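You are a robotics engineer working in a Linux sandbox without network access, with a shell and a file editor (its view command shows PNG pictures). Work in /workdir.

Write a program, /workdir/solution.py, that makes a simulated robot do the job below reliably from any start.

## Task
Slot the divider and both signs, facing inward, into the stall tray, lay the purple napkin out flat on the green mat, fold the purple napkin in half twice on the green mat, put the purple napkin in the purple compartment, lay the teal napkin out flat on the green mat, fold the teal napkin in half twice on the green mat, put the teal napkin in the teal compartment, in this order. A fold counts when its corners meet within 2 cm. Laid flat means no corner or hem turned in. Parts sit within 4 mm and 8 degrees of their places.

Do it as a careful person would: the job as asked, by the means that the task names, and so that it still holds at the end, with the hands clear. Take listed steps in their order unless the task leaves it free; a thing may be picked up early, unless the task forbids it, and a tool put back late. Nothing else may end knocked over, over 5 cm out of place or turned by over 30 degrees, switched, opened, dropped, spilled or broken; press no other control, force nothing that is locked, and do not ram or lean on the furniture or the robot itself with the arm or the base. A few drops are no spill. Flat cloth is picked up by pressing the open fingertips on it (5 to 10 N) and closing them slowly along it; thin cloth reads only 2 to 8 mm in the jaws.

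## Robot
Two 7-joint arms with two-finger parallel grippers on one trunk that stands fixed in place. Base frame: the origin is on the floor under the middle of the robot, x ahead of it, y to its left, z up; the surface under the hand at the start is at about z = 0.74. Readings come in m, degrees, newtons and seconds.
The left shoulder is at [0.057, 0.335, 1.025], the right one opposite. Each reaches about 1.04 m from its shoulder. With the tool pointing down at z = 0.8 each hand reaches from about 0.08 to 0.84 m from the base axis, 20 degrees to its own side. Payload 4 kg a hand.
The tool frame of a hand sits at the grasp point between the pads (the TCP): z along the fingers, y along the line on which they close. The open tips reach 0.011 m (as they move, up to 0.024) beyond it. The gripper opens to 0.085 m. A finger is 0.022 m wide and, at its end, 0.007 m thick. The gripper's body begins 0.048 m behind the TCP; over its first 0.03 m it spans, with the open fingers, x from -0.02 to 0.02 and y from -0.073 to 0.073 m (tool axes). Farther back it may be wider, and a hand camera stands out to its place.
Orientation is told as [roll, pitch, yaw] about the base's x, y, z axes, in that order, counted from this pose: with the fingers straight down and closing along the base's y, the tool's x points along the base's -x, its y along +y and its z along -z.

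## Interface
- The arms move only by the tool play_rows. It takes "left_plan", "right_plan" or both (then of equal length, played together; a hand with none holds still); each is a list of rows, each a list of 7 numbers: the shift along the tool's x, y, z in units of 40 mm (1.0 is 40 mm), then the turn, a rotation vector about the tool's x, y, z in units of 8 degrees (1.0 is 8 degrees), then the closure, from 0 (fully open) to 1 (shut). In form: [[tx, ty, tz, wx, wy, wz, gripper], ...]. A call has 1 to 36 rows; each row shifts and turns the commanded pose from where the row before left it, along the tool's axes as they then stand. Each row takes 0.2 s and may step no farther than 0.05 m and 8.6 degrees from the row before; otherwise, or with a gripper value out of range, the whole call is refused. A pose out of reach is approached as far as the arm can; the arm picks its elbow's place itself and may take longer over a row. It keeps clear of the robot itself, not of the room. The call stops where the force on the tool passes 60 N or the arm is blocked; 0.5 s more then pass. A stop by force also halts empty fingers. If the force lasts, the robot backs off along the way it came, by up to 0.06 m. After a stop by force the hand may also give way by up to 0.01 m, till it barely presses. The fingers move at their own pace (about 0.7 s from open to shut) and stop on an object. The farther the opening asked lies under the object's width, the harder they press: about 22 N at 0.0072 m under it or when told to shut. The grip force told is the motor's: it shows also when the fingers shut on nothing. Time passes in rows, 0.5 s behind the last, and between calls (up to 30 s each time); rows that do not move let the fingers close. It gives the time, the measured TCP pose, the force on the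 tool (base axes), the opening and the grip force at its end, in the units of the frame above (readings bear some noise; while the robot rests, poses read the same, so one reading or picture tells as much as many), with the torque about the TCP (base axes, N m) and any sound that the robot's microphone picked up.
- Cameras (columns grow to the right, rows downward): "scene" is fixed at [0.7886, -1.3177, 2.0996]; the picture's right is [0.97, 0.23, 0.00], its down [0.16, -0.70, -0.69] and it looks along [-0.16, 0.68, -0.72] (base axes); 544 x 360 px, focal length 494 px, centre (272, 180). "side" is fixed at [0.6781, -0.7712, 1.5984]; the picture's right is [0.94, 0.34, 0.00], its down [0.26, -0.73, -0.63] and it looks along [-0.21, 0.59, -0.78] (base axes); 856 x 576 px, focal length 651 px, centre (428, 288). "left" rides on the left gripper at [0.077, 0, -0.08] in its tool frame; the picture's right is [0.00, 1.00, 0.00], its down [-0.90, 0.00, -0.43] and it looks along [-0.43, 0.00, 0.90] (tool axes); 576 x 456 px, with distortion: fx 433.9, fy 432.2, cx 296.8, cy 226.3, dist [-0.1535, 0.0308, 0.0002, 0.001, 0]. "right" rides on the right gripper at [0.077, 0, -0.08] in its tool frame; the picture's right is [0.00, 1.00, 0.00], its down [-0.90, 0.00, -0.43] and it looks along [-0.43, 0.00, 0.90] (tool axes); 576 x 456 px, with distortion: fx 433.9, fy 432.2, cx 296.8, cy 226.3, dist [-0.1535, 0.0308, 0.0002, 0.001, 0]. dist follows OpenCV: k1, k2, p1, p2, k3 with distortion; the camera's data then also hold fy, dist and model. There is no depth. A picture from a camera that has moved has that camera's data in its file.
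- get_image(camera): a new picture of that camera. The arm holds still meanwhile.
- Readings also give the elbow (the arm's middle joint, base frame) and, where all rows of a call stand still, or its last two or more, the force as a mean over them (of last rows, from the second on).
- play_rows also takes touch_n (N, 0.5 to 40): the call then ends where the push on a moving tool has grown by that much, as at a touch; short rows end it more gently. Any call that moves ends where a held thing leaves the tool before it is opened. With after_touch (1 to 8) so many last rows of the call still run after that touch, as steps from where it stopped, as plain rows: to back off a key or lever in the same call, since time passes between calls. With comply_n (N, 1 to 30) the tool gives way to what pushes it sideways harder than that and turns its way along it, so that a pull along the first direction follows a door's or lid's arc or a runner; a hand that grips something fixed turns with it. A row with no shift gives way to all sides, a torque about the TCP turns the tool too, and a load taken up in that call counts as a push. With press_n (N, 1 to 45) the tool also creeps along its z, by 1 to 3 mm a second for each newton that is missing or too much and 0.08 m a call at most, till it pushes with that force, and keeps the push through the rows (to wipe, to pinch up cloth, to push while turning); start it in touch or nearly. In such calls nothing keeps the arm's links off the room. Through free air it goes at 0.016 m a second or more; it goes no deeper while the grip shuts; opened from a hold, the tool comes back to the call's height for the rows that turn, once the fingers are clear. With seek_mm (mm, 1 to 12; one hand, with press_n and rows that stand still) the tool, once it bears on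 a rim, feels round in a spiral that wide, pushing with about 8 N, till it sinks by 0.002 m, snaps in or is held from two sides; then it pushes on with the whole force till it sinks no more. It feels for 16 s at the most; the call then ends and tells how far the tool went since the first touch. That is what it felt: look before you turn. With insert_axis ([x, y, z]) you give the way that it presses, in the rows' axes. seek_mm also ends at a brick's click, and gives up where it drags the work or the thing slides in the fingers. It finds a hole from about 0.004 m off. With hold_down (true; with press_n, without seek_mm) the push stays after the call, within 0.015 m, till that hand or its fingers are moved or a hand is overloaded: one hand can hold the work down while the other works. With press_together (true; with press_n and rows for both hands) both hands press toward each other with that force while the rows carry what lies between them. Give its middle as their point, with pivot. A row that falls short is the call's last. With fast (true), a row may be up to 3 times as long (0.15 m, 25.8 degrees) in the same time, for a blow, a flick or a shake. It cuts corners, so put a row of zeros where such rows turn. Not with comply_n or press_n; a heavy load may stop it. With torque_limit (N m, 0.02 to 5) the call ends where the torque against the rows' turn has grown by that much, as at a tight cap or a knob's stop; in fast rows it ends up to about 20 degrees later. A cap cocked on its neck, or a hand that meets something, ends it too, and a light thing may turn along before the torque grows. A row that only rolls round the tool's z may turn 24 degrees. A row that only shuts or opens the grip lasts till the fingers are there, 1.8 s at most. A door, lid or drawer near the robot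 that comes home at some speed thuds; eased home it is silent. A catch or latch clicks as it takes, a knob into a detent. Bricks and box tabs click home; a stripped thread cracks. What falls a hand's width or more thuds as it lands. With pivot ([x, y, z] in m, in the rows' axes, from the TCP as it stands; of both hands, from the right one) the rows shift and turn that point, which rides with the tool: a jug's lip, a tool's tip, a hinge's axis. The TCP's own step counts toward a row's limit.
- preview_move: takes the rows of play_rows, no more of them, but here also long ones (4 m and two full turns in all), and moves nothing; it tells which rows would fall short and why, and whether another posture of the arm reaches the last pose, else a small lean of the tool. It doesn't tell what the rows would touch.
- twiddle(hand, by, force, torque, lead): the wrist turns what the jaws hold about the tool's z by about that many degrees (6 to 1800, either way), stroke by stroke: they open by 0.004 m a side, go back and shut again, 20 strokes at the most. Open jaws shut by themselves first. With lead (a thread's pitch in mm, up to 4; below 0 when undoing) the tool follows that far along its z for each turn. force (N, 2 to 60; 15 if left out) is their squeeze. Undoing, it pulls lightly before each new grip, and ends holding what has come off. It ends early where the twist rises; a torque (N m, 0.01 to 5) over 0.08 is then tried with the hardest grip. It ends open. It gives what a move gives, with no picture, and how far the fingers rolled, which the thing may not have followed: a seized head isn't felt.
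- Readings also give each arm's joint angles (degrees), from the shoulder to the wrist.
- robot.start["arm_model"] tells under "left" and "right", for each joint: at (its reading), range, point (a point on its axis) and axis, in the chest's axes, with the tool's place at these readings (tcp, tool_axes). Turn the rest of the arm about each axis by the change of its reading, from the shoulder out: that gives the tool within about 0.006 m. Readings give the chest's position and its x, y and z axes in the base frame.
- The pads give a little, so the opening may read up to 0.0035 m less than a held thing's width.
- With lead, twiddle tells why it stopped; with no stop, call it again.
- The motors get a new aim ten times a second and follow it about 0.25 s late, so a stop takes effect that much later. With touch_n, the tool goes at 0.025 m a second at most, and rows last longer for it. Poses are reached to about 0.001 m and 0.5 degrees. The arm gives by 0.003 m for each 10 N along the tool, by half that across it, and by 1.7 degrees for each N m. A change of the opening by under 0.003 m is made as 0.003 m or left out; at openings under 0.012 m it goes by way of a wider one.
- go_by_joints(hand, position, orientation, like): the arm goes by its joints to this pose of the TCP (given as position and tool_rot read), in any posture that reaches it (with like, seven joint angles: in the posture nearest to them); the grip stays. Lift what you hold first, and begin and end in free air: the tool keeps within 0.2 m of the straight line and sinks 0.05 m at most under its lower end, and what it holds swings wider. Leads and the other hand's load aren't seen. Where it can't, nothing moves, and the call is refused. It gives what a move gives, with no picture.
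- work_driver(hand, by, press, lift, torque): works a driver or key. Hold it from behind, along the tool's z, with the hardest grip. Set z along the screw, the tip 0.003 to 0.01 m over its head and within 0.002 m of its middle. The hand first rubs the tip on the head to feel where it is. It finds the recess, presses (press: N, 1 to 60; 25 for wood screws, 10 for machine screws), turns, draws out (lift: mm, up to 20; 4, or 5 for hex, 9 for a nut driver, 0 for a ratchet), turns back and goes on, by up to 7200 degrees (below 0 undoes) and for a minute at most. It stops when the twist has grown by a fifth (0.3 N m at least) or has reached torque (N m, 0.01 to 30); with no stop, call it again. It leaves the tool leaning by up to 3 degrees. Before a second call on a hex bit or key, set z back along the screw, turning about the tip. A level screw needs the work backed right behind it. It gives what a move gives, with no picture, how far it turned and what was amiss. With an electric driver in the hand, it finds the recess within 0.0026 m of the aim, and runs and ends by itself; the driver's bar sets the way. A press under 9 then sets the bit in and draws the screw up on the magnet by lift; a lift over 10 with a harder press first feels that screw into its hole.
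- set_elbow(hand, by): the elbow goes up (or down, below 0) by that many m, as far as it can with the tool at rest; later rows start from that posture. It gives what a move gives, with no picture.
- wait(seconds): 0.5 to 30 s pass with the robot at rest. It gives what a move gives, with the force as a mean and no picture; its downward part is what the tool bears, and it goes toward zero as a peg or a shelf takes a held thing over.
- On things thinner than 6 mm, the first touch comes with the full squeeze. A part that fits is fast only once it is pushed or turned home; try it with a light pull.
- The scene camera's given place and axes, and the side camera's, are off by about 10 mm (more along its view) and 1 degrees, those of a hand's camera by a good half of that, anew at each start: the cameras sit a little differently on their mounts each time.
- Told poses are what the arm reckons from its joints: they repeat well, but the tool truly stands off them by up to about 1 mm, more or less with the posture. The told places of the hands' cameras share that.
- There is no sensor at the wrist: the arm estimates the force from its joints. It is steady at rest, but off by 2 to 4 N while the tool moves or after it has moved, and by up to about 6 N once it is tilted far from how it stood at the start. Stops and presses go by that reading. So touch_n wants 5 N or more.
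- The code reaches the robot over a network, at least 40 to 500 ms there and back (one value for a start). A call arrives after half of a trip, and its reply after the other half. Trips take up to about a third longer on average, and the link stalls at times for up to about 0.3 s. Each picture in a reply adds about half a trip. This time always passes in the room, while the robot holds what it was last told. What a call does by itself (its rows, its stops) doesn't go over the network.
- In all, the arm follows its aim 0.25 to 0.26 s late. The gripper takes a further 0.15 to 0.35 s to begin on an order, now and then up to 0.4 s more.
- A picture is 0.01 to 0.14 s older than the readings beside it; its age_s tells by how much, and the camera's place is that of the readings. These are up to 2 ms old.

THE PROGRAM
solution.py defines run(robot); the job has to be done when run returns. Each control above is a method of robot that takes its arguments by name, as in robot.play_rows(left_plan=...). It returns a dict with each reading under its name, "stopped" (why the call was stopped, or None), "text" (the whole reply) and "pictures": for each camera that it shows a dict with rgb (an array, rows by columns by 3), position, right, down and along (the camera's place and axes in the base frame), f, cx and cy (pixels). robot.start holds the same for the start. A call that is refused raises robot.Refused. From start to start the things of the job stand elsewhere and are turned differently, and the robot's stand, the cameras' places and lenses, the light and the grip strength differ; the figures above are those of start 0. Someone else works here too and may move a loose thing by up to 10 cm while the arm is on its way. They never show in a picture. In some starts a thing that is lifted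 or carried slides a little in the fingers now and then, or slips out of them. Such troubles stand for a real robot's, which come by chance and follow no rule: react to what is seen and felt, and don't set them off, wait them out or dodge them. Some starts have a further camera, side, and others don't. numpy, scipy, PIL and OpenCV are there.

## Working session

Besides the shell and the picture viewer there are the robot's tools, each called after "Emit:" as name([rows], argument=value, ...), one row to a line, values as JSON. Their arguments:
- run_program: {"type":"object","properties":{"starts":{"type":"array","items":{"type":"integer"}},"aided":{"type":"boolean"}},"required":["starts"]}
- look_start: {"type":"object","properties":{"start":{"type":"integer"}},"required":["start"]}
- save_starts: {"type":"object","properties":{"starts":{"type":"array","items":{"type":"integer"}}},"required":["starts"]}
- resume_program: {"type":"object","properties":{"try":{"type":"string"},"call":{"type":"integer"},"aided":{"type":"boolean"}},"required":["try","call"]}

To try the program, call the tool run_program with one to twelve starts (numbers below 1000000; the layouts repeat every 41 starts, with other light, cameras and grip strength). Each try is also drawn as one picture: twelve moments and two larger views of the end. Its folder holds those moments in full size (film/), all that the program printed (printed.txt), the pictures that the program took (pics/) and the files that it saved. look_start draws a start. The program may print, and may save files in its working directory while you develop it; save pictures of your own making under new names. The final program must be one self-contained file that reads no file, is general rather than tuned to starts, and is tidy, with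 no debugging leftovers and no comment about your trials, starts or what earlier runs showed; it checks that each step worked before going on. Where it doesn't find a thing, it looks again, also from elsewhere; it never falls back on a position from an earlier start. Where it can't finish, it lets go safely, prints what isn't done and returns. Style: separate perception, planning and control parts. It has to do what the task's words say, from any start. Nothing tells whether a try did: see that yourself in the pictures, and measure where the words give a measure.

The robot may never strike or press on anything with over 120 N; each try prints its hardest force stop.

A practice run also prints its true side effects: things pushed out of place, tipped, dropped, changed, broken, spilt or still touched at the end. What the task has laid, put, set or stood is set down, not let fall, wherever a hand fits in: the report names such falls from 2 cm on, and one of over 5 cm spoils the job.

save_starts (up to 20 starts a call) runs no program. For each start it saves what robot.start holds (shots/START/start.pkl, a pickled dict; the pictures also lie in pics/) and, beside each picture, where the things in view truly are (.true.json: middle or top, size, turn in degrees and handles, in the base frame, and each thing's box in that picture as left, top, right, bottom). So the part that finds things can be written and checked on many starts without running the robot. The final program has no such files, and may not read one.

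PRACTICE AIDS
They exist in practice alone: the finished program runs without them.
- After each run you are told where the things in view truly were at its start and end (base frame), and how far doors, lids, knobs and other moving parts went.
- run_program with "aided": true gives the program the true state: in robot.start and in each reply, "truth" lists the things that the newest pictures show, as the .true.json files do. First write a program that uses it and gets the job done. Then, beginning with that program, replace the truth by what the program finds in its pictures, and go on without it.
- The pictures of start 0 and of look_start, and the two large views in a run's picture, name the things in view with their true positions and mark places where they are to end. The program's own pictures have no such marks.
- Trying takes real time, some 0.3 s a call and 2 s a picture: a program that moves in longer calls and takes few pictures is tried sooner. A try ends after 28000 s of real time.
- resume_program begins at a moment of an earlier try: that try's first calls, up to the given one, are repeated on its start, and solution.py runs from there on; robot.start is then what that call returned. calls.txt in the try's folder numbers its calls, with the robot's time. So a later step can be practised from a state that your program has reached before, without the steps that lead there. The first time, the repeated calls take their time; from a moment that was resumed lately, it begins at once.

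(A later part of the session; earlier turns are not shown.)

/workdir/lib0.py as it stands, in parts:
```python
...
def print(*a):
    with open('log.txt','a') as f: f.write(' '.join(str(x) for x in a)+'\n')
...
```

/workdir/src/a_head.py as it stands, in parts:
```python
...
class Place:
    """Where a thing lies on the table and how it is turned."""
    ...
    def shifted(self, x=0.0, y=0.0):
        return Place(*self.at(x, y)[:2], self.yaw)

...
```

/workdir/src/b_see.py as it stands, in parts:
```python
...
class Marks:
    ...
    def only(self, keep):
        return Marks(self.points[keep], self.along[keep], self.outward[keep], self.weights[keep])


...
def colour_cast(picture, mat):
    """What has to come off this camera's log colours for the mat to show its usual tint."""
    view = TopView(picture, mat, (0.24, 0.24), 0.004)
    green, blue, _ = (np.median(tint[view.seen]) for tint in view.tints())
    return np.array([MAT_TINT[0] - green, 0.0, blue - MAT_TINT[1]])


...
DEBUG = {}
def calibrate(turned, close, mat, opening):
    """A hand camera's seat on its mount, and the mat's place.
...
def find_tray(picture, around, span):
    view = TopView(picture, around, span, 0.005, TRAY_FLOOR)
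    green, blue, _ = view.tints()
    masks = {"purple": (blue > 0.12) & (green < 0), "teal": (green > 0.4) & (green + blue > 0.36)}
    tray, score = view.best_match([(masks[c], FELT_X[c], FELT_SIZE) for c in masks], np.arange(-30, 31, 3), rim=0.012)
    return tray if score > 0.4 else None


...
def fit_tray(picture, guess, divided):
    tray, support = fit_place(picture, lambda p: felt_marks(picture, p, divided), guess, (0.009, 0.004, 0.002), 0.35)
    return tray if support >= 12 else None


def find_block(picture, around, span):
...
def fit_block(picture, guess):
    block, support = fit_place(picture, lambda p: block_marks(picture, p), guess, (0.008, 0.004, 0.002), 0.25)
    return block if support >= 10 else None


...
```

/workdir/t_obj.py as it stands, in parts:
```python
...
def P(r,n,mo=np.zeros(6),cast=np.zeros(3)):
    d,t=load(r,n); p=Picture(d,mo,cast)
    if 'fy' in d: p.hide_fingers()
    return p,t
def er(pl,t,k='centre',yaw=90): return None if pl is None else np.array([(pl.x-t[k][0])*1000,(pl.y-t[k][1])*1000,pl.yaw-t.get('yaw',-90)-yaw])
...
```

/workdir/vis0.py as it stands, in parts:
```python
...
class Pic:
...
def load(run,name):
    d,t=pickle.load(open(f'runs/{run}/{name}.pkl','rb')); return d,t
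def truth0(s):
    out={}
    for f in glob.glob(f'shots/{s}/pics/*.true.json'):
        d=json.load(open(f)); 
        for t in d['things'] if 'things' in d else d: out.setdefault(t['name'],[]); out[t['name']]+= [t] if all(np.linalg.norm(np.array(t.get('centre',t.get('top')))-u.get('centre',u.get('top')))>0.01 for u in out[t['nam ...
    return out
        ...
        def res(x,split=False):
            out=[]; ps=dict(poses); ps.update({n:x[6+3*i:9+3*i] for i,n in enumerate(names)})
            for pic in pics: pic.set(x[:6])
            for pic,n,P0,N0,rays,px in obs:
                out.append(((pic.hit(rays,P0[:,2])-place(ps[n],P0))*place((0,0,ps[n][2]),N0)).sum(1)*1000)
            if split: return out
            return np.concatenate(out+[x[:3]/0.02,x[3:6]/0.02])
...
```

```bash
cd /workdir; cat vis0.py; echo -----; cat t_obj.py; echo ----; cat t_cal.py; echo ---; cat mont.py last.sh; ls runs; ls runs/022 | head; ls runs/022/* | head -30
```

```text
import numpy as np, cv2, pickle, glob, json
from scipy.spatial.transform import Rotation as Rot
from scipy.optimize import least_squares
TABLE=0.74
class Pic:
    def __init__(s,d,mount=None):
        s.rgb=np.asarray(d['rgb']).astype(np.float32); s.h,s.w=s.rgb.shape[:2]
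        s.A0=np.array([d['right'],d['down'],d['along']],float).T; s.p0=np.array(d['position'],float)
        s.f=np.array([d['f'],d.get('fy',d['f'])],float); s.c=np.array([d['cx'],d['cy']],float); s.dist=np.array(d.get('dist',[0]*5),float)
        s.set(np.zeros(6) if mount is None else mount)
    def set(s,m):
        s.p=s.p0+s.A0@m[:3]; s.A=s.A0@Rot.from_rotvec(m[3:]).as_matrix()
    def project(s,P):
        Q=(np.asarray(P,float)-s.p)@s.A; z=np.maximum(Q[...,2],1e-3); x,y=Q[...,0]/z,Q[...,1]/z; r=np.minimum(x*x+y*y,1.5)
        k1,k2,p1,p2,k3=s.dist; g=1+r*(k1+r*(k2+r*k3))
        return np.stack([x*g+2*p1*x*y+p2*(r+2*x*x),y*g+p1*(r+2*y*y)+2*p2*x*y],-1)*s.f+s.c+OFF
    def rays(s,uv):
        K=np.array([[s.f[0],0,s.c[0]+OFF],[0,s.f[1],s.c[1]+OFF],[0,0,1]])
        n=cv2.undistortPointsIter(np.asarray(uv,float).reshape(-1,1,2),K,s.dist,None,None,(3,20,1e-9)).reshape(-1,2)
        return np.c_[n,np.ones(len(n))]
    def hit(s,rays,z):
        d=rays@s.A.T; return s.p+d*((z-s.p[2])/d[:,2])[:,None]
    def sample(s,P,img=None):
        uv=s.project(P).astype(np.float32); img=s.rgb if img is None else img
        ok=(uv[...,0]>=1)&(uv[...,0]<s.w-2)&(uv[...,1]>=1)&(uv[...,1]<s.h-2)
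        return cv2.remap(img,uv[...,0],uv[...,1],cv2.INTER_LINEAR),ok
    def top(s,x0,x1,y0,y1,z,res):
        X,Y=np.meshgrid(np.arange(x1,x0,-res),np.arange(y1,y0,-res),indexing='ij')
        return s.sample(np.stack([X,Y,np.full_like(X,z)],-1))[0]
OFF=0.0
def load(run,name):
    d,t=pickle.load(open(f'runs/{run}/{name}.pkl','rb')); return d,t
def truth0(s):
    out={}
    for f in glob.glob(f'shots/{s}/pics/*.true.json'):
        d=json.load(open(f)); 
        for t in d['things'] if 'things' in d else d: out.setdefault(t['name'],[]); out[t['name']]+= [t] if all(np.linalg.norm(np.array(t.get('centre',t.get('top')))-u.get('centre',u.get('top')))>0.01 for u in out[t['name']]) else []
    return out
def place(pose,P):
    c,s=np.cos(pose[2]),np.sin(pose[2]); P=np.asarray(P,float)
    return np.stack([pose[0]+c*P[...,0]-s*P[...,1],pose[1]+s*P[...,0]+c*P[...,1],P[...,2]],-1)
def outline(cx,cy,sx,sy,z,step=0.008,margin=0.008):
    P=[];N=[]
    for ax in(0,1):
        for sg in(-1,1):
            h=(sx,sy)[ax]/2; l=(sy,sx)[ax]/2-margin
            for t in np.linspace(-l,l,int(2*l/step)+1):
                p=[cx,cy,z]; p[ax]+=sg*h; p[1-ax]+=t; n=[0,0,0]; n[ax]=sg; P.append(p); N.append(n)
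    return np.array(P),np.array(N,float)
from scipy.ndimage import gaussian_filter1d
GREEN=np.array([-1,1,0.]); TEAL=np.array([-1,0,1.]); PURPLE=np.array([0,-1,1.])
def finger_free(pic,uv):
    if pic.h<400: return np.ones(uv.shape[:-1],bool)
    if not hasattr(pic,'free'):
        g=cv2.GaussianBlur(pic.rgb,(0,0),1.5); v=g.max(2); dark=(v<0.42*np.median(v[:280])).astype(np.uint8); dark[:250]=0
        dark=cv2.morphologyEx(dark,cv2.MORPH_OPEN,np.ones((9,9),np.uint8))
        pic.free=cv2.dilate(dark,np.ones((61,61),np.uint8))==0
    u=np.clip(uv[...,0].astype(int),0,pic.w-1); v=np.clip(uv[...,1].astype(int),0,pic.h-1)
    return pic.free[v,u]
def edges(pic,P,N,W,reach,least=25):
    """steps where colour@W falls along N"""
    px=np.linalg.norm(pic.project(P+N*0.001)-pic.project(P),axis=1)/0.001
    d=0.0003; t=np.arange(-reach-0.004,reach+0.004,d)
    Q=P[:,None]+t[None,:,None]*N[:,None]; T=np.cross([0,0,1],N)
    s=0
    for k in(-0.002,-0.001,0,0.001,0.002):
        v,ok=pic.sample(Q+T[:,None]*k); s=s+np.einsum('ijk,ik->ij',v,np.broadcast_to(W,P.shape))/5
    ok&=finger_free(pic,pic.project(Q))
    g=-gaussian_filter1d(s,3.0,axis=1,order=1,mode='nearest')
    n=int(0.004/d); valid=cv2.erode(ok.astype(np.uint8),np.ones((1,2*n-1),np.uint8))>0; valid[:,:n]=False; valid[:,-n:]=False
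    i=np.clip(np.argmax(np.where(valid,g,-1e9),1),n,len(t)-n-1); r=np.arange(len(P))
    a,b,c=g[r,i-1],g[r,i],g[r,i+1]; good=valid[r,i]&(b>=a)&(b>=c)&(s[r,i-n+3]-s[r,i+n-3]>least)&(s[r,i-n+3]>0)&(s[r,i+n-3]<0.3*s[r,i-n+3])
    off=t[i]+d*0.5*(a-c)/np.minimum(a-2*b+c,-1e-9)
    return P+off[:,None]*N,good,px,off
def mat_model():
    P,N=outline(0,0,0.36,0.44,TABLE); return P,N,np.tile(GREEN,(len(P),1))
FELT=dict(xp=-0.105,xt=0.086,sx=0.173,sy=0.174,z=0.745)
def tray_model():
    F=FELT; a=outline(F['xp'],0,F['sx'],F['sy'],F['z']); b=outline(F['xt'],0,F['sx'],F['sy'],F['z'])
    return np.r_[a[0],b[0]],np.r_[a[1],b[1]],np.r_[np.tile(PURPLE,(len(a[0]),1)),np.tile(TEAL,(len(b[0]),1))]
def unhidden(pic,P,tray):
    """is the sight line to P clear of the tray's walls"""
    inv=lambda Q:place((0,0,-tray[2]),Q-[tray[0],tray[1],0])
    a=inv(P); c=inv(pic.p); b=a+(c-a)*((0.774-a[:,2])/(c[2]-a[:,2]))[:,None]
    inner=lambda q,m:(q[:,0]>-0.197+m)&(q[:,0]<0.178-m)&(abs(q[:,1])<0.092-m); outer=lambda q,m:(abs(q[:,0])<0.203+m)&(abs(q[:,1])<0.098+m)
    return np.where(inner(a,0),inner(b,0.003),~outer(b,0.006))
def calibrate(pics,poses,fixed=(),verbose=False,mount=None):
    models={'mat':mat_model(),'tray':tray_model()}; names=[n for n in poses if n not in fixed]; poses=dict(poses); mount=np.zeros(6) if mount is None else mount
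    for reach in(0.025,0.01,0.004,0.003):
        obs=[]
        for pic in pics:
            pic.set(mount)
            for n in poses:
                P0,N0,W=models[n]; P=place(poses[n],P0); N=place((0,0,poses[n][2]),N0)
                E,good,px,off=edges(pic,P,N,W,reach)
                if 'tray' in poses: good&=unhidden(pic,P,poses['tray'])
                if good.any(): obs.append((pic,n,P0[good],N0[good],pic.rays(pic.project(E[good])),px[good]))
        def res(x,split=False):
            out=[]; ps=dict(poses); ps.update({n:x[6+3*i:9+3*i] for i,n in enumerate(names)})
            for pic in pics: pic.set(x[:6])
            for pic,n,P0,N0,rays,px in obs:
                out.append(((pic.hit(rays,P0[:,2])-place(ps[n],P0))*place((0,0,ps[n][2]),N0)).sum(1)*1000)
            if split: return out
            return np.concatenate(out+[x[:3]/0.02,x[3:6]/0.02])
        x=np.r_[mount,np.ravel([poses[n] for n in names])]
        sol=least_squares(res,x,loss='soft_l1' if reach>0.005 else 'cauchy',f_scale=max(0.4,reach*60),x_scale=0.01)
        mount=sol.x[:6]; poses.update({n:sol.x[6+3*i:9+3*i] for i,n in enumerate(names)})
    r=res(sol.x,True)
    if verbose:
        for (pic,n,P0,N0,_,_),e in zip(obs,r):
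            k=np.round((P0*N0).sum(1)*1000).astype(int); key=[('x' if nn[0] else 'y')+'%+d'%round(p[0 if nn[0] else 1]*1000)+('' if nn[0] or n=='mat' else 'pt'[int(p[0]>0)]) for p,nn in zip(P0,N0)]
            print(pics.index(pic),n,' '.join('%s:%.1f(%d)'%(q,np.median(e[np.array(key)==q]),key.count(q)) for q in sorted(set(key))))
    return mount,poses,np.concatenate(r)
-----
import sys,time,os,pickle
exec(open('src/a_head.py').read()+open('src/b_see.py').read())
from vis0 import load,truth0,glob
np.set_printoptions(suppress=True,linewidth=200,precision=1)
def P(r,n,mo=np.zeros(6),cast=np.zeros(3)):
    d,t=load(r,n); p=Picture(d,mo,cast)
    if 'fy' in d: p.hide_fingers()
    return p,t
def er(pl,t,k='centre',yaw=90): return None if pl is None else np.array([(pl.x-t[k][0])*1000,(pl.y-t[k][1])*1000,pl.yaw-t.get('yaw',-90)-yaw])
if __name__=='__main__':
  E={}
  for s in range(43):
    T=truth0(s); st=pickle.load(open(f'shots/{s}/start.pkl','rb')); p=Picture(st['pictures']['scene'])
    mat=find_mat(p,Place(0.55,0.05),(1.0,1.7)); tr=find_tray(p,Place(0.55,0.05),(1.0,1.7))
    E.setdefault('mat',[]).append(er(mat,T['green mat'][0],'top')); E.setdefault('tray',[]).append(er(tr,T['stall tray'][0]))
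    if mat is None or tr is None: print('miss',s,mat,tr); continue
    p=Picture(st['pictures']['scene'],cast=colour_cast(p,mat))
    for c in('purple','teal'): 
        E.setdefault(c,[]).append(er(find_napkin(p,c,tr,mat,(1.2,1.4)),T[c+' napkin'][0]))
    d=T['plywood divider'][0]; b=Place(*d['centre'][:2],d['yaw']+90).shifted(-0.022)
    E.setdefault('block',[]).append(er(find_block(p,mat,(1.0,1.0)),dict(centre=(b.x,b.y),yaw=d['yaw'])))
  for k,v in E.items():
    w=np.array([x for x in v if x is not None]); print(k,'missing',[i for i,x in enumerate(v) if x is None],'std',w.std(0),'max',abs(w).max(0),'far',[i for i,x in enumerate(v) if x is not None and np.hypot(*x[:2])>110])
----
import sys,time,os
exec(open('src/a_head.py').read()+open('src/b_see.py').read())
from vis0 import load,truth0,glob
np.set_printoptions(suppress=True,linewidth=200,precision=2)
for kv in sys.argv[1:]: k,v=kv.split('='); FINGER[k]=float(v)
out=[];fe=[];res={}
for r in sorted(os.path.basename(r) for r in glob.glob('runs/022*')):
    s=int(r.split('start')[1]); m=np.array(truth0(s)['green mat'][0]['top'])
    for h in 'rl':
        pics=[Picture(load(r,'k%s%d'%(h,k))[0]) for k in range(3)]
        for p in pics: p.hide_fingers()
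        e=np.random.RandomState(s).normal(size=3)*[.006,.006,1]; t=time.time()
        try: mo,mat=calibrate(pics,Place(m[0]+e[0],m[1]+e[1],e[2]),0.0853)
        except Trouble: print('FAIL',r,h); continue
        res[s,h]=(mo,(mat.x,mat.y,mat.yaw)); v=DEBUG['values']; f=[]
        for k in range(3):
            f.append(np.median(np.concatenate([(q.misfit(q.picture.from_tool)/q.scale)[np.abs(q.marks.along[:,[1,0,2][k]])>.5] for q in DEBUG['on_tool']]))*1000)
        out.append([*mo[:3]*1000,*np.degrees(mo[3:]),(mat.x-m[0])*1000,(mat.y-m[1])*1000,mat.yaw,v[9]*1000,*np.degrees(v[10:]),*f,np.median(DEBUG['errors']),np.mean(DEBUG['errors']<1),len(DEBUG['errors']),time.time()-t])
        if len(sys.argv)<2: print(s,h,np.array(out[-1])[6:])
out=np.array(out); print(out.mean(0)); print(out.std(0))
import pickle; pickle.dump(res,open('v/cal022.pkl','wb'))
---
import sys,cv2,numpy as np
def mont(files,out,cols=3,scale=1.0,labels=None):
    ims=[cv2.imread(f) if isinstance(f,str) else f for f in files]
    h=max(i.shape[0] for i in ims); w=max(i.shape[1] for i in ims)
    h=int(h*scale); w=int(w*scale)
    rows=(len(ims)+cols-1)//cols
    M=np.zeros((rows*h,cols*w,3),np.uint8)
    for k,i in enumerate(ims):
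        s=min(h/i.shape[0],w/i.shape[1])
        j=cv2.resize(i,(int(i.shape[1]*s),int(i.shape[0]*s)),interpolation=cv2.INTER_AREA if s<1 else cv2.INTER_CUBIC)
        lab=labels[k] if labels else (files[k][-28:] if isinstance(files[k],str) else str(k))
        cv2.putText(j,lab,(3,14),0,0.45,(0,0,0),3);cv2.putText(j,lab,(3,14),0,0.45,(0,255,255),1)
        r,c=divmod(k,cols); M[r*h:r*h+j.shape[0],c*w:c*w+j.shape[1]]=j
    cv2.imwrite(out,M)
if __name__=='__main__':
    mont(sys.argv[4:],sys.argv[1],int(sys.argv[2]),float(sys.argv[3]))
n=$(ls runs | tail -1 | cut -c1-3); date
for d in $(ls -d runs/${n}_* | sort -V); do echo == $d; cut -c1-220 $d/log.txt | grep -Ev "${1:-^(turn|slide|touch|jump)}" | sed 's/d01,12,23,30,02,13//'; done
004_start0
005_start0
006_start0
007_start0
008_start0
008_start2
008_start6
009_start0
009_start12
009_start16
009_start2
009_start6
009_start7
010_start0
010_start12
010_start16
010_start2
010_start6
010_start7
011_start0
011_start12
011_start16
011_start2
011_start6
011_start7
012_start0
012_start12
012_start15
012_start16
012_start2
012_start3
012_start4
012_start5
012_start6
012_start7
012_start8
012_start9
013_start0
013_start2
013_start26
013_start30
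013_start5
013_start6
014_start0
014_start16
014_start2
014_start7
015_start0
015_start16
015_start2
015_start5
015_start6
015_start7
016_start0
016_start16
016_start2
016_start5
016_start6
016_start7
017_start1
017_start10
017_start11
017_start13
017_start14
017_start17
017_start18
017_start19
017_start3
017_start4
017_start8
017_start9
018_start1
018_start13
018_start14
018_start17
018_start2
018_start3
018_start4
018_start6
019_start1
019_start13
019_start14
019_start17
019_start2
019_start3
019_start4
019_start6
020_start20
020_start21
020_start22
020_start23
020_start24
020_start25
020_start27
020_start28
020_start29
020_start31
020_start32
020_start33
021_start0
021_start2
021_start34
021_start35
021_start36
021_start37
021_start38
021_start39
021_start40
021_start5
021_start6
021_start7
022_start0
022_start1
022_start10
022_start13
022_start15
022_start18
022_start2
022_start22
022_start30
022_start4
022_start5
022_start8ls: cannot access 'runs/022': No such file or directory
ls: cannot access 'runs/022/*': No such file or directory
```

View /workdir/start0/pics/000_scene.png

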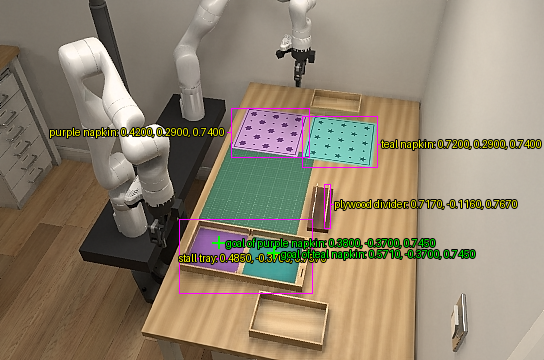

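```bash
cd /workdir; sed -n 226,250p lib0.py; python mont.py v/a.png 3 0.8 runs/022_start0/{j0a,j0b,j0c,j0h,j0j,j1a,j1b,j1h,j2j}.png; cat runs/022_start0/log.txt | cut -c1-200
```

```text
    c.play({'left':c.line('left',c.pose('left')[0]+[0,0.22,0.08]),'right':c.line('right',c.pose('right')[0]+[0,-0.22,0.08])})
def inspect(c,name,tag):
    t=thing(c.last,name+' napkin'); k=np.array(t[0]['centre'][:2]) if t else mat_of(c.r)
    turn(c,'right',np.array([k[0]-0.0,k[1],0.93]),180); rel(c,['right'],[0,0,0],g=0)
    return nap(c,name,tag,'right')

def home(c,h,p,yaw):
    for k in range(2):
        q,e=c.kin[h].ik(np.array(p),down(yaw),yaw)
        c.last=c.r.go_by_joints(hand=h,position=[float(x) for x in p],orientation=[0.,0.,float((yaw+180)%360-180)],like=[float(x) for x in q])
        d=np.array(c.last[h+'_joint angles'])-q
        print('home',h,np.round(q),np.round(c.last[h+'_joint angles']),c.last['clock'])
        if abs(d).max()<40: break
def turn(c,h,p,yaw):
    p0,R=c.pose(h); q=c.last[h+'_joint angles']; sg=1 if h=='right' else -1
    y0=np.degrees(np.arctan2(-R[1,0],-R[0,0])); sh=np.array([0.06,0.33*-sg]); b=np.degrees(np.arctan2(*(p0[:2]-sh)[::-1]))
    est=180+b+sg*q[6]; y0+=360*np.round((est-y0)/360); w=Rot.from_matrix(R@down(y0).T).as_rotvec()
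    n=int(max((abs(yaw-y0)+np.degrees(np.linalg.norm(w)))/8,np.linalg.norm(p-p0)/0.04))+1
    c.play({h:[(p0+(np.array(p)-p0)*t,Rot.from_rotvec(w*(1-t)).as_matrix()@down(y0+(yaw-y0)*t),c.grip[h]) for t in np.arange(1,n+1)/n]})
def close(c,hs,ws,f):
    ws=list(ws)
    for k in range(4):
        c.play({h:[(*c.pose(h),c.grip[h] if k==0 else gw(ws[0]))]*2+[(*c.pose(h),gw(w)) for w in ws] for h in hs},press_n=f)
        if not c.last['stopped']: break
        now=max(c.last[h+'_grip_width'] for h in hs); ws=[w for w in ws if (w<now-0.002 if ws[-1]<ws[0] else w>now+0.002)] or ws[-1:]
home left [  2.  12.  -0.  93.  -0.  76. -92.] [  2.  12.  -0.  92.  -0.  76. -92.] 13.3
home right [  32.   23.   -0.   86.   -0.   71. -122.] [  32.   23.    0.   86.    0.   71. -122.] 16.8
# plywood divider right 0
seen [0 0 0] -87.0 0 [0.745, 0.789]
above [0 0 0] -87.0 0 [0.745, 0.789]
settle (array([ 0.3,  0.1, -0.3]), array([-0.1, -0.2, -0.1])) (array([ 0.2,  0.3, -0.6]), array([-0.2,  0.3, -0.1]))
grip 0.0041 18.5 [0.3, -1.3, -0.7]
lifted [0.5, -0.7, -1.7] [0 0 0] -87.0 1 [0.818, 0.864]
carried [ 0 -1  0] -90.0 0 [0.821, 0.865]
tray [0 0 0] -90.0 0 [0.74, 0.774]
offset [0. 0. 0.]
in [-0.3 -0.5 -0.9] [0.4, -0.7, 0.2]
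side [ 0.1 -0.5  0.1] [-0.4, -0.7, -0.1]
in2 [ 0.1 -0.2  0.3] [0.9, -2.1, -0.2]
level [ 0.4  0.1 -0.3] [1.4, -0.4, 0.3]
seat [-0.3  0.5  2.7] [0.5, -1.2, 5.1]
DONE [0 1 0] -90.0 0 [0.745, 0.789]
tray [0 0 0] -90.0 0 [0.74, 0.774]
# stall sign right 0
seen [0 0 0] -87.0 0 [0.746, 0.806]
above [0 0 0] -87.0 0 [0.746, 0.806]
settle (array([-0.2,  0.3,  0. ]), array([0.1, 0. , 0.2])) (array([-0.2,  0.2, -0.1]), array([0.1, 0. , 0.2]))
grip 0.0024 16.1 [1.5, -1.6, 0.1]
lifted [-0.8, -1.2, -0.4] [-1  0  0] -87.0 0 [0.821, 0.881]
carried [-1  0  0] -90.0 1 [0.822, 0.883]
tray [0 0 0] -90.0 0 [0.74, 0.774]
offset [1. 0. 0.]
in 0.0 [-0.8, -1.5, 6.0]
DONE [0 0 0] -90.0 0 [0.76, 0.82]
tray [0 0 0] -90.0 0 [0.74, 0.774]
# stall sign right 0
seen [-2 -1  0] -87.0 0 [0.746, 0.806]
above [0 0 0] -87.0 0 [0.746, 0.806]
settle (array([-0.3,  0.3,  0. ]), array([-0.4, -0. ,  0. ])) (array([-0.1, -0.2,  0. ]), array([ 0.1,  0.1, -0.1]))
grip 0.0024 15.8 [0.6, -0.8, 0.5]
lifted [-0.5, -0.8, -0.8] [-1  0  0] -87.0 0 [0.82, 0.881]
carried [0 1 0] -89.0 1 [0.822, 0.883]
tray [0 0 0] -90.0 0 [0.74, 0.774]
offset [0. 1. 0.]
in -0.5 [-0.4, -2.2, 7.1]
DONE [0 1 0] -90.0 0 [0.76, 0.82]
tray [0 1 0] -90.0 0 [0.74, 0.774]
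```

View /workdir/v/a.png

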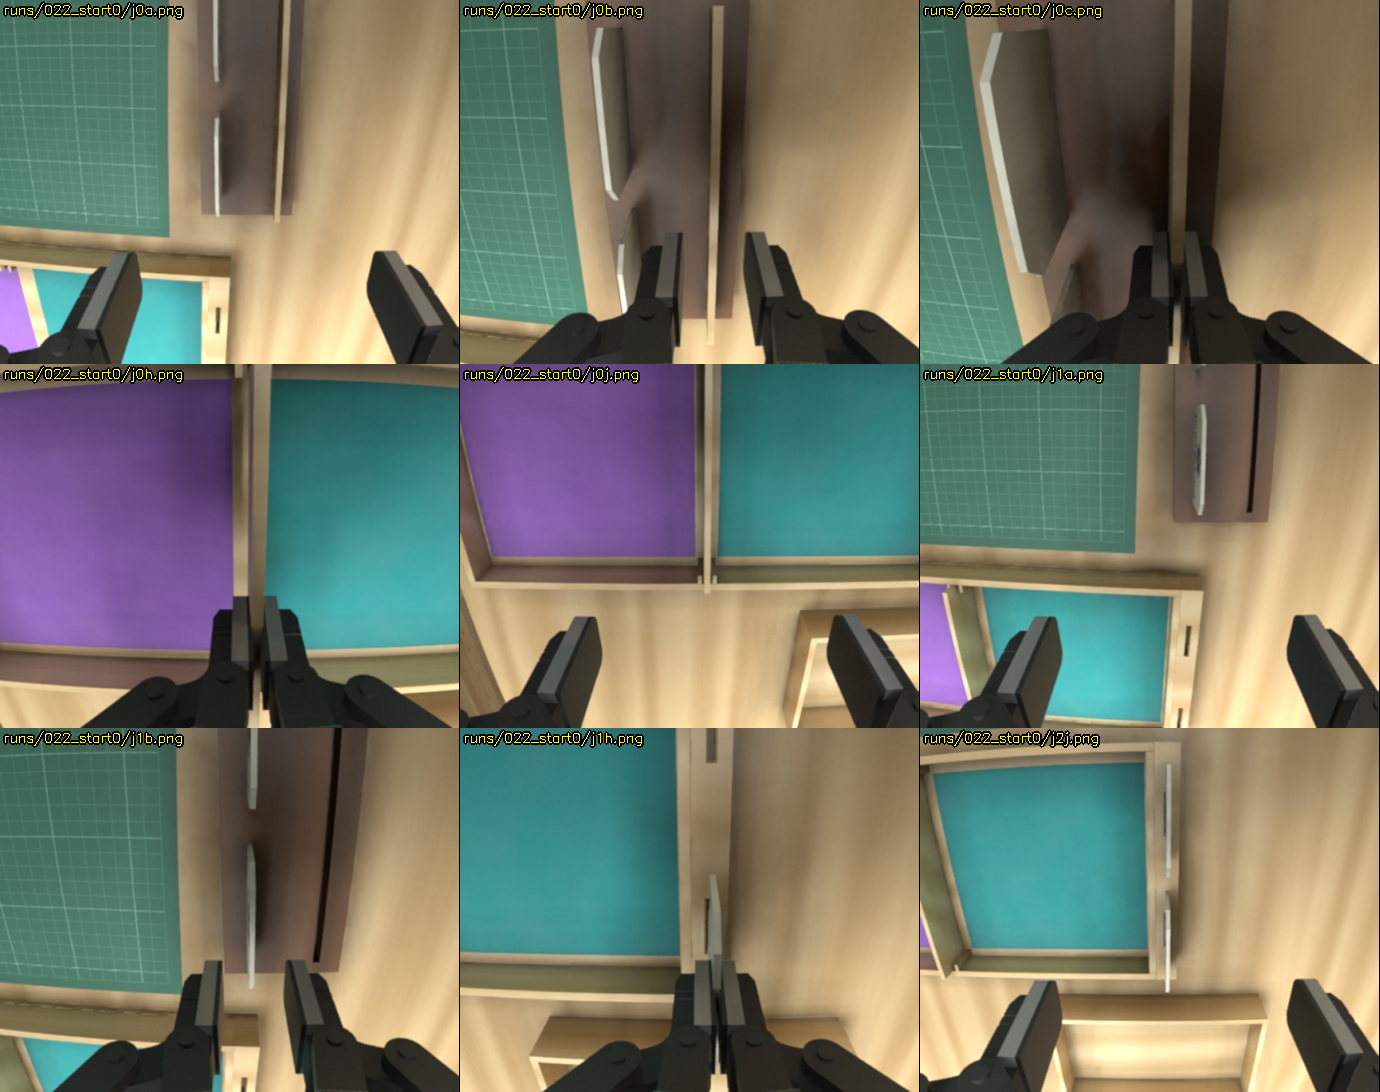

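```bash
cd /workdir; python mont.py v/a.png 3 0.8 runs/022_start0/{j1f,j1g,kr0,kr1,kr2,kr3}.png runs/022_start5/{j1f,j1g,kl1}.png; cat runs/022_start0/calls.txt | head -20; python - <<'E'
import pickle
st=pickle.load(open('shots/0/start.pkl','rb'))
print(st.keys())
from vis0 import *
T=truth0(0)
for k,v in T.items(): print(k,v)
E
```

```text
1 13.3 s go_by_joints
2 16.8 s go_by_joints
3 17.5 s play_rows
4 17.6 s get_image
5 20.6 s play_rows
6 20.7 s get_image
7 23.7 s play_rows
8 23.7 s get_image
9 25.9 s play_rows
10 26.0 s get_image
11 28.5 s play_rows
12 28.6 s get_image
13 31.6 s play_rows
14 31.6 s get_image
15 34.6 s play_rows
16 34.7 s get_image
17 37.2 s play_rows
18 37.3 s get_image
19 37.4 s get_image
20 39.8 s play_rows
dict_keys(['stopped', 'text', 'clock', 'left_position', 'left_tool_rot', 'left_wrist_force', 'left_moment', 'left_grip_width', 'left_finger_force', 'left_joint angles', 'left_elbow', 'right_position', 'right_tool_rot', 'right_wrist_force', 'right_moment', 'right_grip_width', 'right_finger_force', 'right_joint angles', 'right_elbow', 'chest position', 'chest axes', 'pictures', 'arm_model'])
plywood divider [{'name': 'plywood divider', 'centre': [0.717, -0.116, 0.767], 'size': [0.183, 0.004, 0.044], 'yaw': -87.0, 'tilt': 0, 'foot_top_z': [0.745, 0.789], 'box': [571, 268, 593, 369]}]
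stall sign [{'name': 'stall sign', 'centre': [0.671, -0.07, 0.776], 'size': [0.072, 0.002, 0.06], 'yaw': -87.0, 'tilt': 0, 'foot_top_z': [0.746, 0.806], 'box': [554, 263, 566, 308]}, {'name': 'stall sign', 'centre': [0.675, -0.166, 0.776], 'size': [0.072, 0.002, 0.06], 'yaw': -87.0, 'tilt': 0, 'foot_top_z': [0.746, 0.806], 'box': [543, 307, 556, 358]}]
purple napkin [{'name': 'purple napkin', 'centre': [0.42, 0.29, 0.74], 'corners': [[0.28, 0.43, 0.74], [0.28, 0.15, 0.74], [0.56, 0.15, 0.74], [0.56, 0.43, 0.74]], 'top_z': 0.74, 'own_corners': [[0.28, 0.43, 0.74], [0.28, 0.15, 0.74], [0.56, 0.15, 0.74], [0.56, 0.43, 0.74]], 'lies_open': 1.0, 'box': [388, 90, 554, 199]}]
green mat [{'name': 'green mat', 'top': [0.45, -0.035, 0.74], 'size': [0.44, 0.36], 'yaw': -90.0}]
purple compartment [{'name': 'purple compartment', 'top': [0.38, -0.37, 0.745], 'size': [0.182, 0.183], 'yaw': -90.0}]
teal napkin [{'name': 'teal napkin', 'centre': [0.72, 0.29, 0.74], 'corners': [[0.58, 0.43, 0.74], [0.58, 0.15, 0.74], [0.86, 0.15, 0.74], [0.86, 0.43, 0.74]], 'top_z': 0.74, 'own_corners': [[0.58, 0.43, 0.74], [0.58, 0.15, 0.74], [0.86, 0.15, 0.74], [0.86, 0.43, 0.74]], 'lies_open': 1.0, 'box': [534, 117, 696, 237]}]
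teal compartment [{'name': 'teal compartment', 'top': [0.571, -0.37, 0.745], 'size': [0.182, 0.183], 'yaw': -90.0}]
stall tray [{'name': 'stall tray', 'centre': [0.485, -0.37, 0.757], 'size': [0.196, 0.406, 0.034], 'yaw': -90.0, 'tilt': 0, 'foot_top_z': [0.74, 0.774], 'box': [227, 318, 542, 530]}]
```

View /workdir/v/a.png

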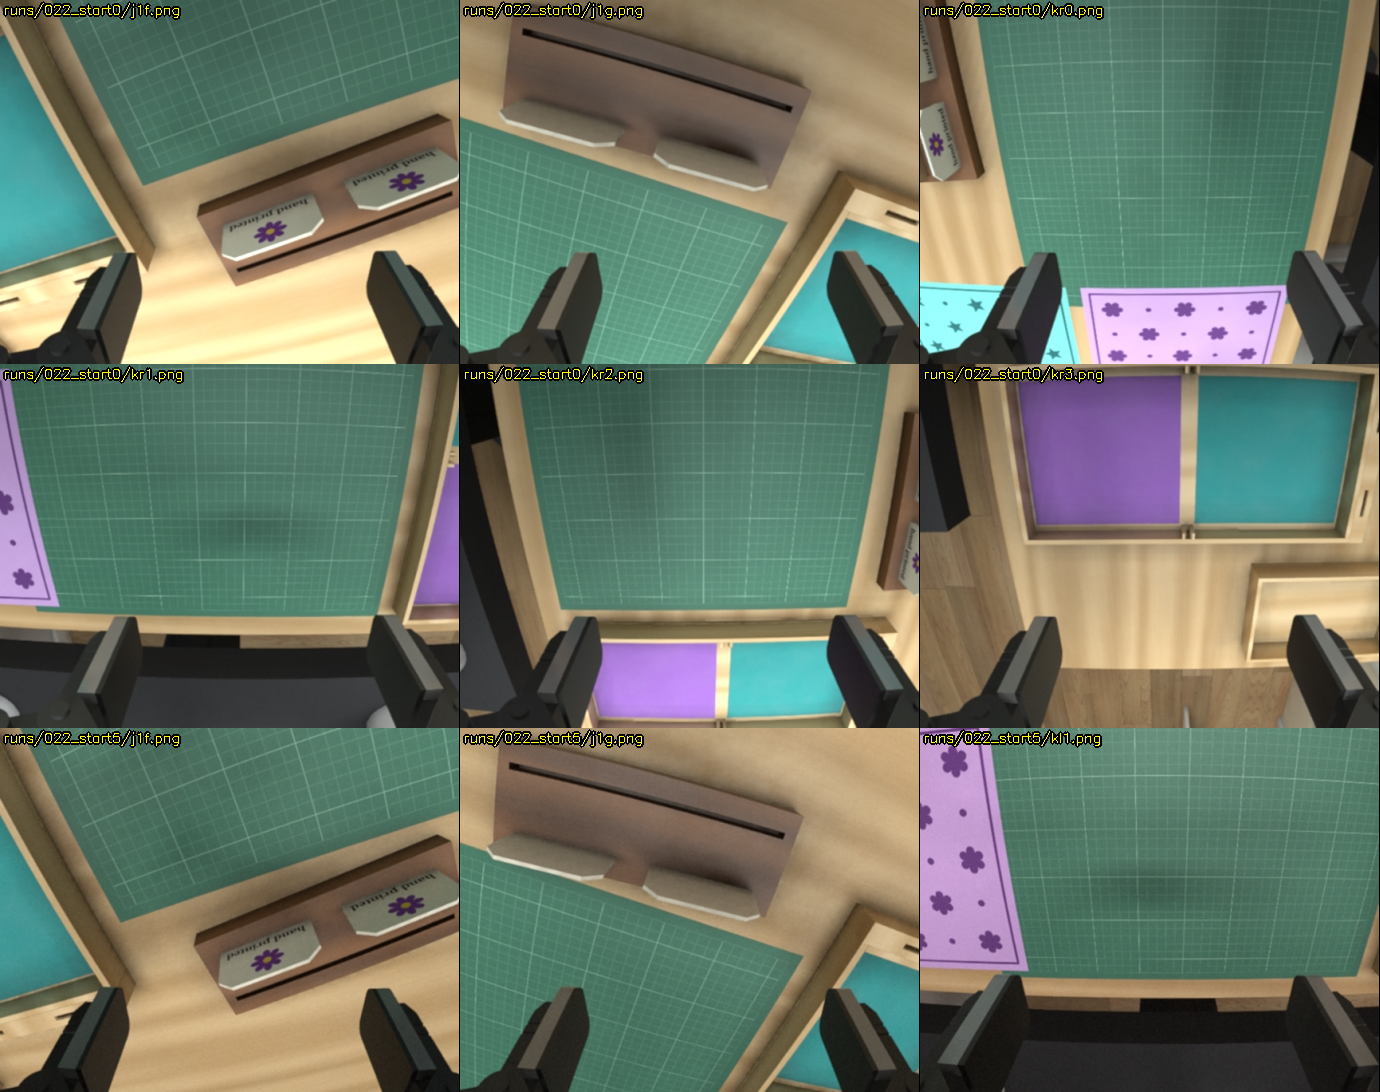

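```bash
cd /workdir; cat > t_fit.py <<'E'
from t_obj import *
cal=pickle.load(open('v/cal022.pkl','rb'))
E={}
for r in sorted(os.path.basename(r) for r in glob.glob('runs/022*')):
    s=int(r.split('start')[1])
    if s==18: continue
    mo,m=cal[s,'r']; mat=Place(*m); cast=colour_cast(P(r,'kr1',mo)[0],mat)
    rs=np.random.RandomState(s)
    for n,div in(('kr3',0),('j0e',0),('j0h',0),('j0i',0),('j0j',1),('j1e',1),('j1h',1),('j1i',1),('j1j',1),('j2e',1),('j2h',1),('j2j',1)):
        if s==15 and n!='kr3': continue
        p,T=P(r,n,mo,cast); t=[x for x in T if x['name']=='stall tray']
        if not t: continue
        t=t[0]; e=rs.normal(size=3)*[.003,.003,1]
        E.setdefault(n,[]).append(er(fit_tray(p,Place(t['centre'][0]+e[0],t['centre'][1]+e[1],e[2]),div),t))
        if n=='kr3': E.setdefault('find',[]).append(er(find_tray(p,Place(*t['centre'][:2]),(0.7,0.5)),t))
    for n in('j0a','j0b','j1a','j1b','j2a'):
        p,T=P(r,n,mo,cast); sg=sorted([x for x in T if x['name']=='stall sign' and x['foot_top_z'][0]<0.75],key=lambda t:t['centre'][1])[-1]
        b=Place(*sg['centre'][:2],sg['yaw']+90).shifted(0.022,-0.048); t=dict(centre=(b.x,b.y),yaw=sg['yaw'])
        f=find_block(p,b,(0.4,0.4)); E.setdefault(n+'find',[]).append(er(f,t)); e=rs.normal(size=3)*[.003,.003,1]
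        E.setdefault(n,[]).append(er(fit_block(p,Place(b.x+e[0],b.y+e[1],b.yaw+e[2])),t))
for k,v in E.items():
    w=np.array([x for x in v if x is not None]).reshape(-1,3); print(k,'missing',len(v)-len(w),*(('mean',w.mean(0),'std',w.std(0),'max',abs(w).max(0)) if len(w) else ()))
E
time python t_fit.py; grep -h "TXT\|stopped" runs/02[12]*/log.txt | sort | uniq -c | sort -rn | head -20;  grep -h "^\[" runs/02[012]*/log.txt | sed 's/.*err [0-9.]* //' | sort | uniq -c | sort -rn | head; grep -h seek runs/022*/log.txt | cut -c1-260
```

```text
     11      TXT left hand out of reach, approached as far as the arm can: ro
      5      TXT right hand out of reach, approached as far as the arm can: r
      1 [68] r [0.4231, -0.3639, 0.7927] [-0.2, 0.1, -90.0] F [-0.9, -1.1, 0.9] w 0.004 err 0.0031 stopped in row 6 (right hand): the force on the tool changed by as muc
      1 [174] r [0.6308, -0.3194, 0.8238] [-0.9, -0.4, -90.5] F [-0.3, -0.8, 1.4] w 0.0025 err 0.0149 stopped in row 2 (right hand): it sank and bears again, or is held fro
      1 [167] r [0.6294, -0.3149, 0.8379] [0.0, -0.2, -90.0] F [-1.1, 0.8, 2.7] w 0.0025 err 0.0169 stopped in row 5 (right hand): the force on the tool changed by as muc
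      1 [148] r [0.6813, -0.2681, 0.8213] [-0.4, -2.8, -90.3] F [0.8, 0.7, -0.7] w 0.0025 err 0.017 stopped in row 2 (right hand): it sank and bears again, or is held fro
      1 [137] r [0.6293, -0.2715, 0.8242] [-0.1, -0.1, -90.1] F [-1.8, 1.0, 2.4] w 0.0024 err 0.0029 stopped in row 8 (right hand): the force on the tool changed by as muc
      1 [137] r [0.6274, -0.3244, 0.8247] [0.1, 0.4, -90.0] F [1.1, 2.3, 3.9] w 0.0023 err 0.0035 stopped in row 8 (right hand): the force on the tool changed by as muc
      1 [135] r [0.6308, -0.2192, 0.828] [0.1, 0.5, -90.9] F [-0.8, 2.0, 2.5] w 0.0023 err 0.0075 stopped in row 8 (right hand): the force on the tool changed by as muc
      1 [135] r [0.6281, -0.4152, 0.8234] [1.1, 0.1, -89.9] F [-0.2, -1.1, 2.4] w 0.0025 err 0.0151 stopped in row 2 (right hand): it sank and bears again, or is held fro
      1 [134] r [0.681, -0.265, 0.838] [-0.1, 0.2, -90.0] F [0.1, 1.1, 0.1] w 0.0025 err 0.0168 stopped in row 5 (right hand): the force on the tool changed by as muc
      1 [127] r [0.633, -0.4156, 0.8377] [0.1, 0.2, -89.8] F [-1.5, 0.4, 2.4] w 0.0025 err 0.017 stopped in row 6 (right hand): the force on the tool changed by as muc
      1 [111] r [0.6802, -0.3629, 0.8228] [0.8, -0.7, -89.9] F [-0.4, -1.2, -1.0] w 0.0025 err 0.0154 stopped in row 2 (right hand): it sank and bears again, or is held fro
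      1 [111] r [0.6244, -0.4119, 0.8242] [1.8, 0.2, -90.0] F [-1.2, 0.1, 0.6] w 0.0023 err 0.0149 stopped in row 2 (right hand): it sank and bears again, or is held fro
      1 [110] r [0.6294, -0.3682, 0.8236] [-0.1, -0.1, -89.7] F [-2.0, -1.0, 2.5] w 0.0024 err 0.0027 stopped in row 8 (right hand): the force on the tool changed by as muc
      1 [109] r [0.6267, -0.4186, 0.8237] [1.4, -0.4, -90.0] F [-0.4, 0.1, 4.3] w 0.0023 err 0.0143 stopped in row 2 (right hand): it sank and bears again, or is held fro
      1 [105] r [0.6258, -0.4198, 0.8379] [0.2, -0.1, -89.6] F [1.4, 0.6, 2.1] w 0.0023 err 0.0171 stopped in row 5 (right hand): the force on the tool changed by as muc
      1 [102] r [0.6838, -0.363, 0.8378] [0.1, 0.1, -90.0] F [-0.1, -0.4, -1.2] w 0.0025 err 0.0161 stopped in row 6 (right hand): the force on the tool changed by as muc
      1 [102] r [0.6293, -0.4116, 0.8383] [0.0, 0.0, -90.1] F [-1.8, -0.4, 1.3] w 0.0023 err 0.017 stopped in row 6 (right hand): the force on the tool changed by as muc
      1      TXT the right tool went since the first touch: [0.0012, -0.0042,
     26 
      6 stopped in row 3 (right hand): the held thing left the tool; the comma
      6 stopped in row 2 (right hand): it sank and bears again, or is held fro
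      4 stopped in row 8 (right hand): the force on the tool changed by as muc
      4 stopped in row 6 (right hand): the force on the tool changed by as muc
      3 stopped in row 5 (right hand): the force on the tool changed by as muc
      2 stopped in row 3 (left hand): the held thing left the tool; the comman
      2 [-0.006 -0.001]
      2 [ 0.    -0.009]
      1 [0.084 0.303]
seek [-1.3 -0.2 -0.3] 8.0 clock: 135.2 left_position: [0.4003, 0.3142, 1.0504] left_tool_rot: [0.1, -0.1, 90.0] left_wrist_force: [0.6, 0.1, -0.5] left_mean force: [0.57, 0.67, -0.37] left_moment: [0.1, -0.01, -0.01] left_grip
seek [ 1.5 -2.1 -0.2] 7.6 clock: 174.2 left_position: [0.4002, 0.3143, 1.0502] left_tool_rot: [0.1, -0.1, 90.0] left_wrist_force: [0.5, -0.7, -0.8] left_mean force: [0.97, -0.98, -1.12] left_moment: [0.03, 0.09, -0.07] left_gr
seek [-2.4  1.6  4.4] 17.1 clock: 151.8 left_position: [0.3992, 0.4149, 1.0505] left_tool_rot: [0.1, 0.0, 90.3] left_wrist_force: [-1.2, -0.1, 0.8] left_mean force: [-1.01, 0.03, 0.81] left_moment: [0.12, -0.15, -0.05] left_gri
seek [ 0.3 -0.5 -0.1] 4.0 clock: 109.1 left_position: [0.4, 0.3147, 1.0508] left_tool_rot: [0.3, -0.4, 89.8] left_wrist_force: [-0.8, 2.2, -0.4] left_mean force: [-0.82, 2.41, -0.07] left_moment: [-0.4, 0.02, -0.01] left_grip_
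seek [-0.4  0.1 -0.1] 8.6 clock: 111.0 left_position: [0.3997, 0.3137, 1.0505] left_tool_rot: [-0.2, -0.3, 89.8] left_wrist_force: [1.4, -0.1, 0.7] left_mean force: [1.13, -0.62, 0.87] left_moment: [0.13, 0.15, 0.13] left_grip
seek [-0.6 -0.5 -1.9] 8.3 clock: 110.7 left_position: [0.4483, 0.3651, 1.0497] left_tool_rot: [0.1, -0.1, 90.0] left_wrist_force: [1.2, 0.3, -2.5] left_mean force: [0.93, 0.6, -2.47] left_moment: [-0.12, 0.03, -0.01] left_grip
seek [ 0.2 -2.9 -2.9] 13.8 clock: 147.9 left_position: [0.4484, 0.3651, 1.0497] left_tool_rot: [0.1, -0.1, 90.0] left_wrist_force: [1.2, 0.0, 0.2] left_mean force: [0.49, -0.08, -0.16] left_moment: [-0.17, 0.11, 0.09] left_gripTraceback (most recent call last):
  File "/workdir/t_fit.py", line 7, in <module>
    mo,m=cal[s,'r']; mat=Place(*m); cast=colour_cast(P(r,'kr1',mo)[0],mat)
         ~~~^^^^^^^
KeyError: (1, 'r')

real	0m1.112s
user	0m1.220s
sys	0m0.052s
```

```bash
cd /workdir; cat > t_cal.py <<'E'
from t_obj import *
np.set_printoptions(precision=2)
out=[];res={}
fm=finger_marks
finger_marks=lambda o:fm(o).only(slice(0,0))
for r in sorted(os.path.basename(r) for r in glob.glob('runs/022*')):
    s=int(r.split('start')[1]); m=np.array(truth0(s)['green mat'][0]['top'])
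    for h in 'rl':
        pics=[P(r,'k%s%d'%(h,k))[0] for k in range(3)]
        e=np.random.RandomState(s).normal(size=3)*[.015,.015,1]; t=time.time()
        try: mo,mat=calibrate(pics,P(r,'k%s1'%h)[0],Place(m[0]+e[0],m[1]+e[1],e[2]),0.0853)
        except Trouble: print('FAIL',r,h,e,len(DEBUG['errors']),np.mean(DEBUG['errors']<1)); continue
        res[s,h]=(mo,(mat.x,mat.y,mat.yaw)); v=DEBUG['values']
        out.append([*mo[:3]*1000,*np.degrees(mo[3:]),(mat.x-m[0])*1000,(mat.y-m[1])*1000,mat.yaw,v[9]*1000,*np.degrees(v[10:]),np.median(DEBUG['errors']),np.mean(DEBUG['errors']<1),len(DEBUG['errors']),time.time()-t])
out=np.array(out); print(out.mean(0)); print(out.std(0))
pickle.dump(res,open('v/cal022.pkl','wb'))
E
python t_cal.py; python t_fit.py
```

```text
[  0.55  -0.98   0.38   0.02  -0.05  -0.11   0.16  -0.04   0.06  -1.34   0.06  -0.07   0.19   0.99 432.62   0.28]
[ 2.74  2.75  8.62  0.33  0.44  1.    0.68  0.79  1.    1.18  0.09  0.06  0.02  0.   26.99  0.03]
kr3 missing 0 mean [-0.2 -0.4 -0.4] std [0.9 1.4 0.8] max [2.4 2.9 2.6]
find missing 0 mean [-0.5 -0.9 -0.5] std [1.4 1.9 1.2] max [5. 5. 3.]
j0e missing 0 mean [-0.1  0.1 -0.3] std [0.6 1.3 0.9] max [1.2 3.  2.8]
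j0h missing 0 mean [ 0.1  0.2 -0.3] std [0.6 1.4 0.9] max [1.  3.5 2.8]
j0i missing 3 mean [-0.3 -0.1 -0.3] std [0.9 0.9 1. ] max [1.8 1.3 2.6]
j0j missing 0 mean [ 0.1  0.3 -0.1] std [0.6 1.3 0.8] max [1.1 2.7 2.5]
j1e missing 0 mean [ 0.1  1.3 -0.3] std [0.8 2.9 0.8] max [1.3 8.2 2.7]
j1h missing 0 mean [ 0.1  1.4 -0.2] std [0.7 2.9 0.8] max [1.4 8.6 2.6]
j1i missing 0 mean [ 0.3  1.5 -0.2] std [0.7 2.7 0.8] max [1.7 8.3 2.5]
j1j missing 0 mean [-0.   1.3 -0.2] std [1.1 2.8 0.8] max [2.5 9.  2.5]
j2e missing 0 mean [-0.6  0.7 -0.3] std [1.5 2.7 0.9] max [4.4 7.8 2.7]
j2h missing 3 mean [-0.3  0.1  0. ] std [0.6 1.4 0.3] max [1.2 2.7 0.4]
j2j missing 0 mean [-0.2  0.5 -0.3] std [0.7 3.  0.9] max [1.4 8.7 2.8]
j0afind missing 0 mean [ 6.1 -4.2  0.3] std [3.4 2.4 0.9] max [11.6  7.9  3. ]
j0a missing 8 mean [4.5 0.5 0.1] std [5.4 0.9 0.3] max [12.2  1.7  0.4]
j0bfind missing 0 mean [ 6.7  0.7 -3.5] std [4.5 6.3 6.7] max [17.  11.9 18. ]
j0b missing 11
j1afind missing 0 mean [ -9.4 -50.1  -6. ] std [ 9.6 33.1  6.5] max [27.  84.5 18. ]
j1a missing 7 mean [-0.1  0.6  0.1] std [0.7 0.8 0.3] max [1.1 1.8 0.4]
j1bfind missing 0 mean [ 1.6 -6.7 -0.8] std [ 2.9 18.4  3.6] max [ 8.  63.8  9. ]
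j1b missing 11
j2afind missing 0 mean [-1.2 -0.3 -0.8] std [2.5 3.2 1.8] max [4.8 8.2 6. ]
j2a missing 2 mean [-2.2  0.4 -0.6] std [4.2 1.8 1. ] max [13.7  3.5  2.8]
```

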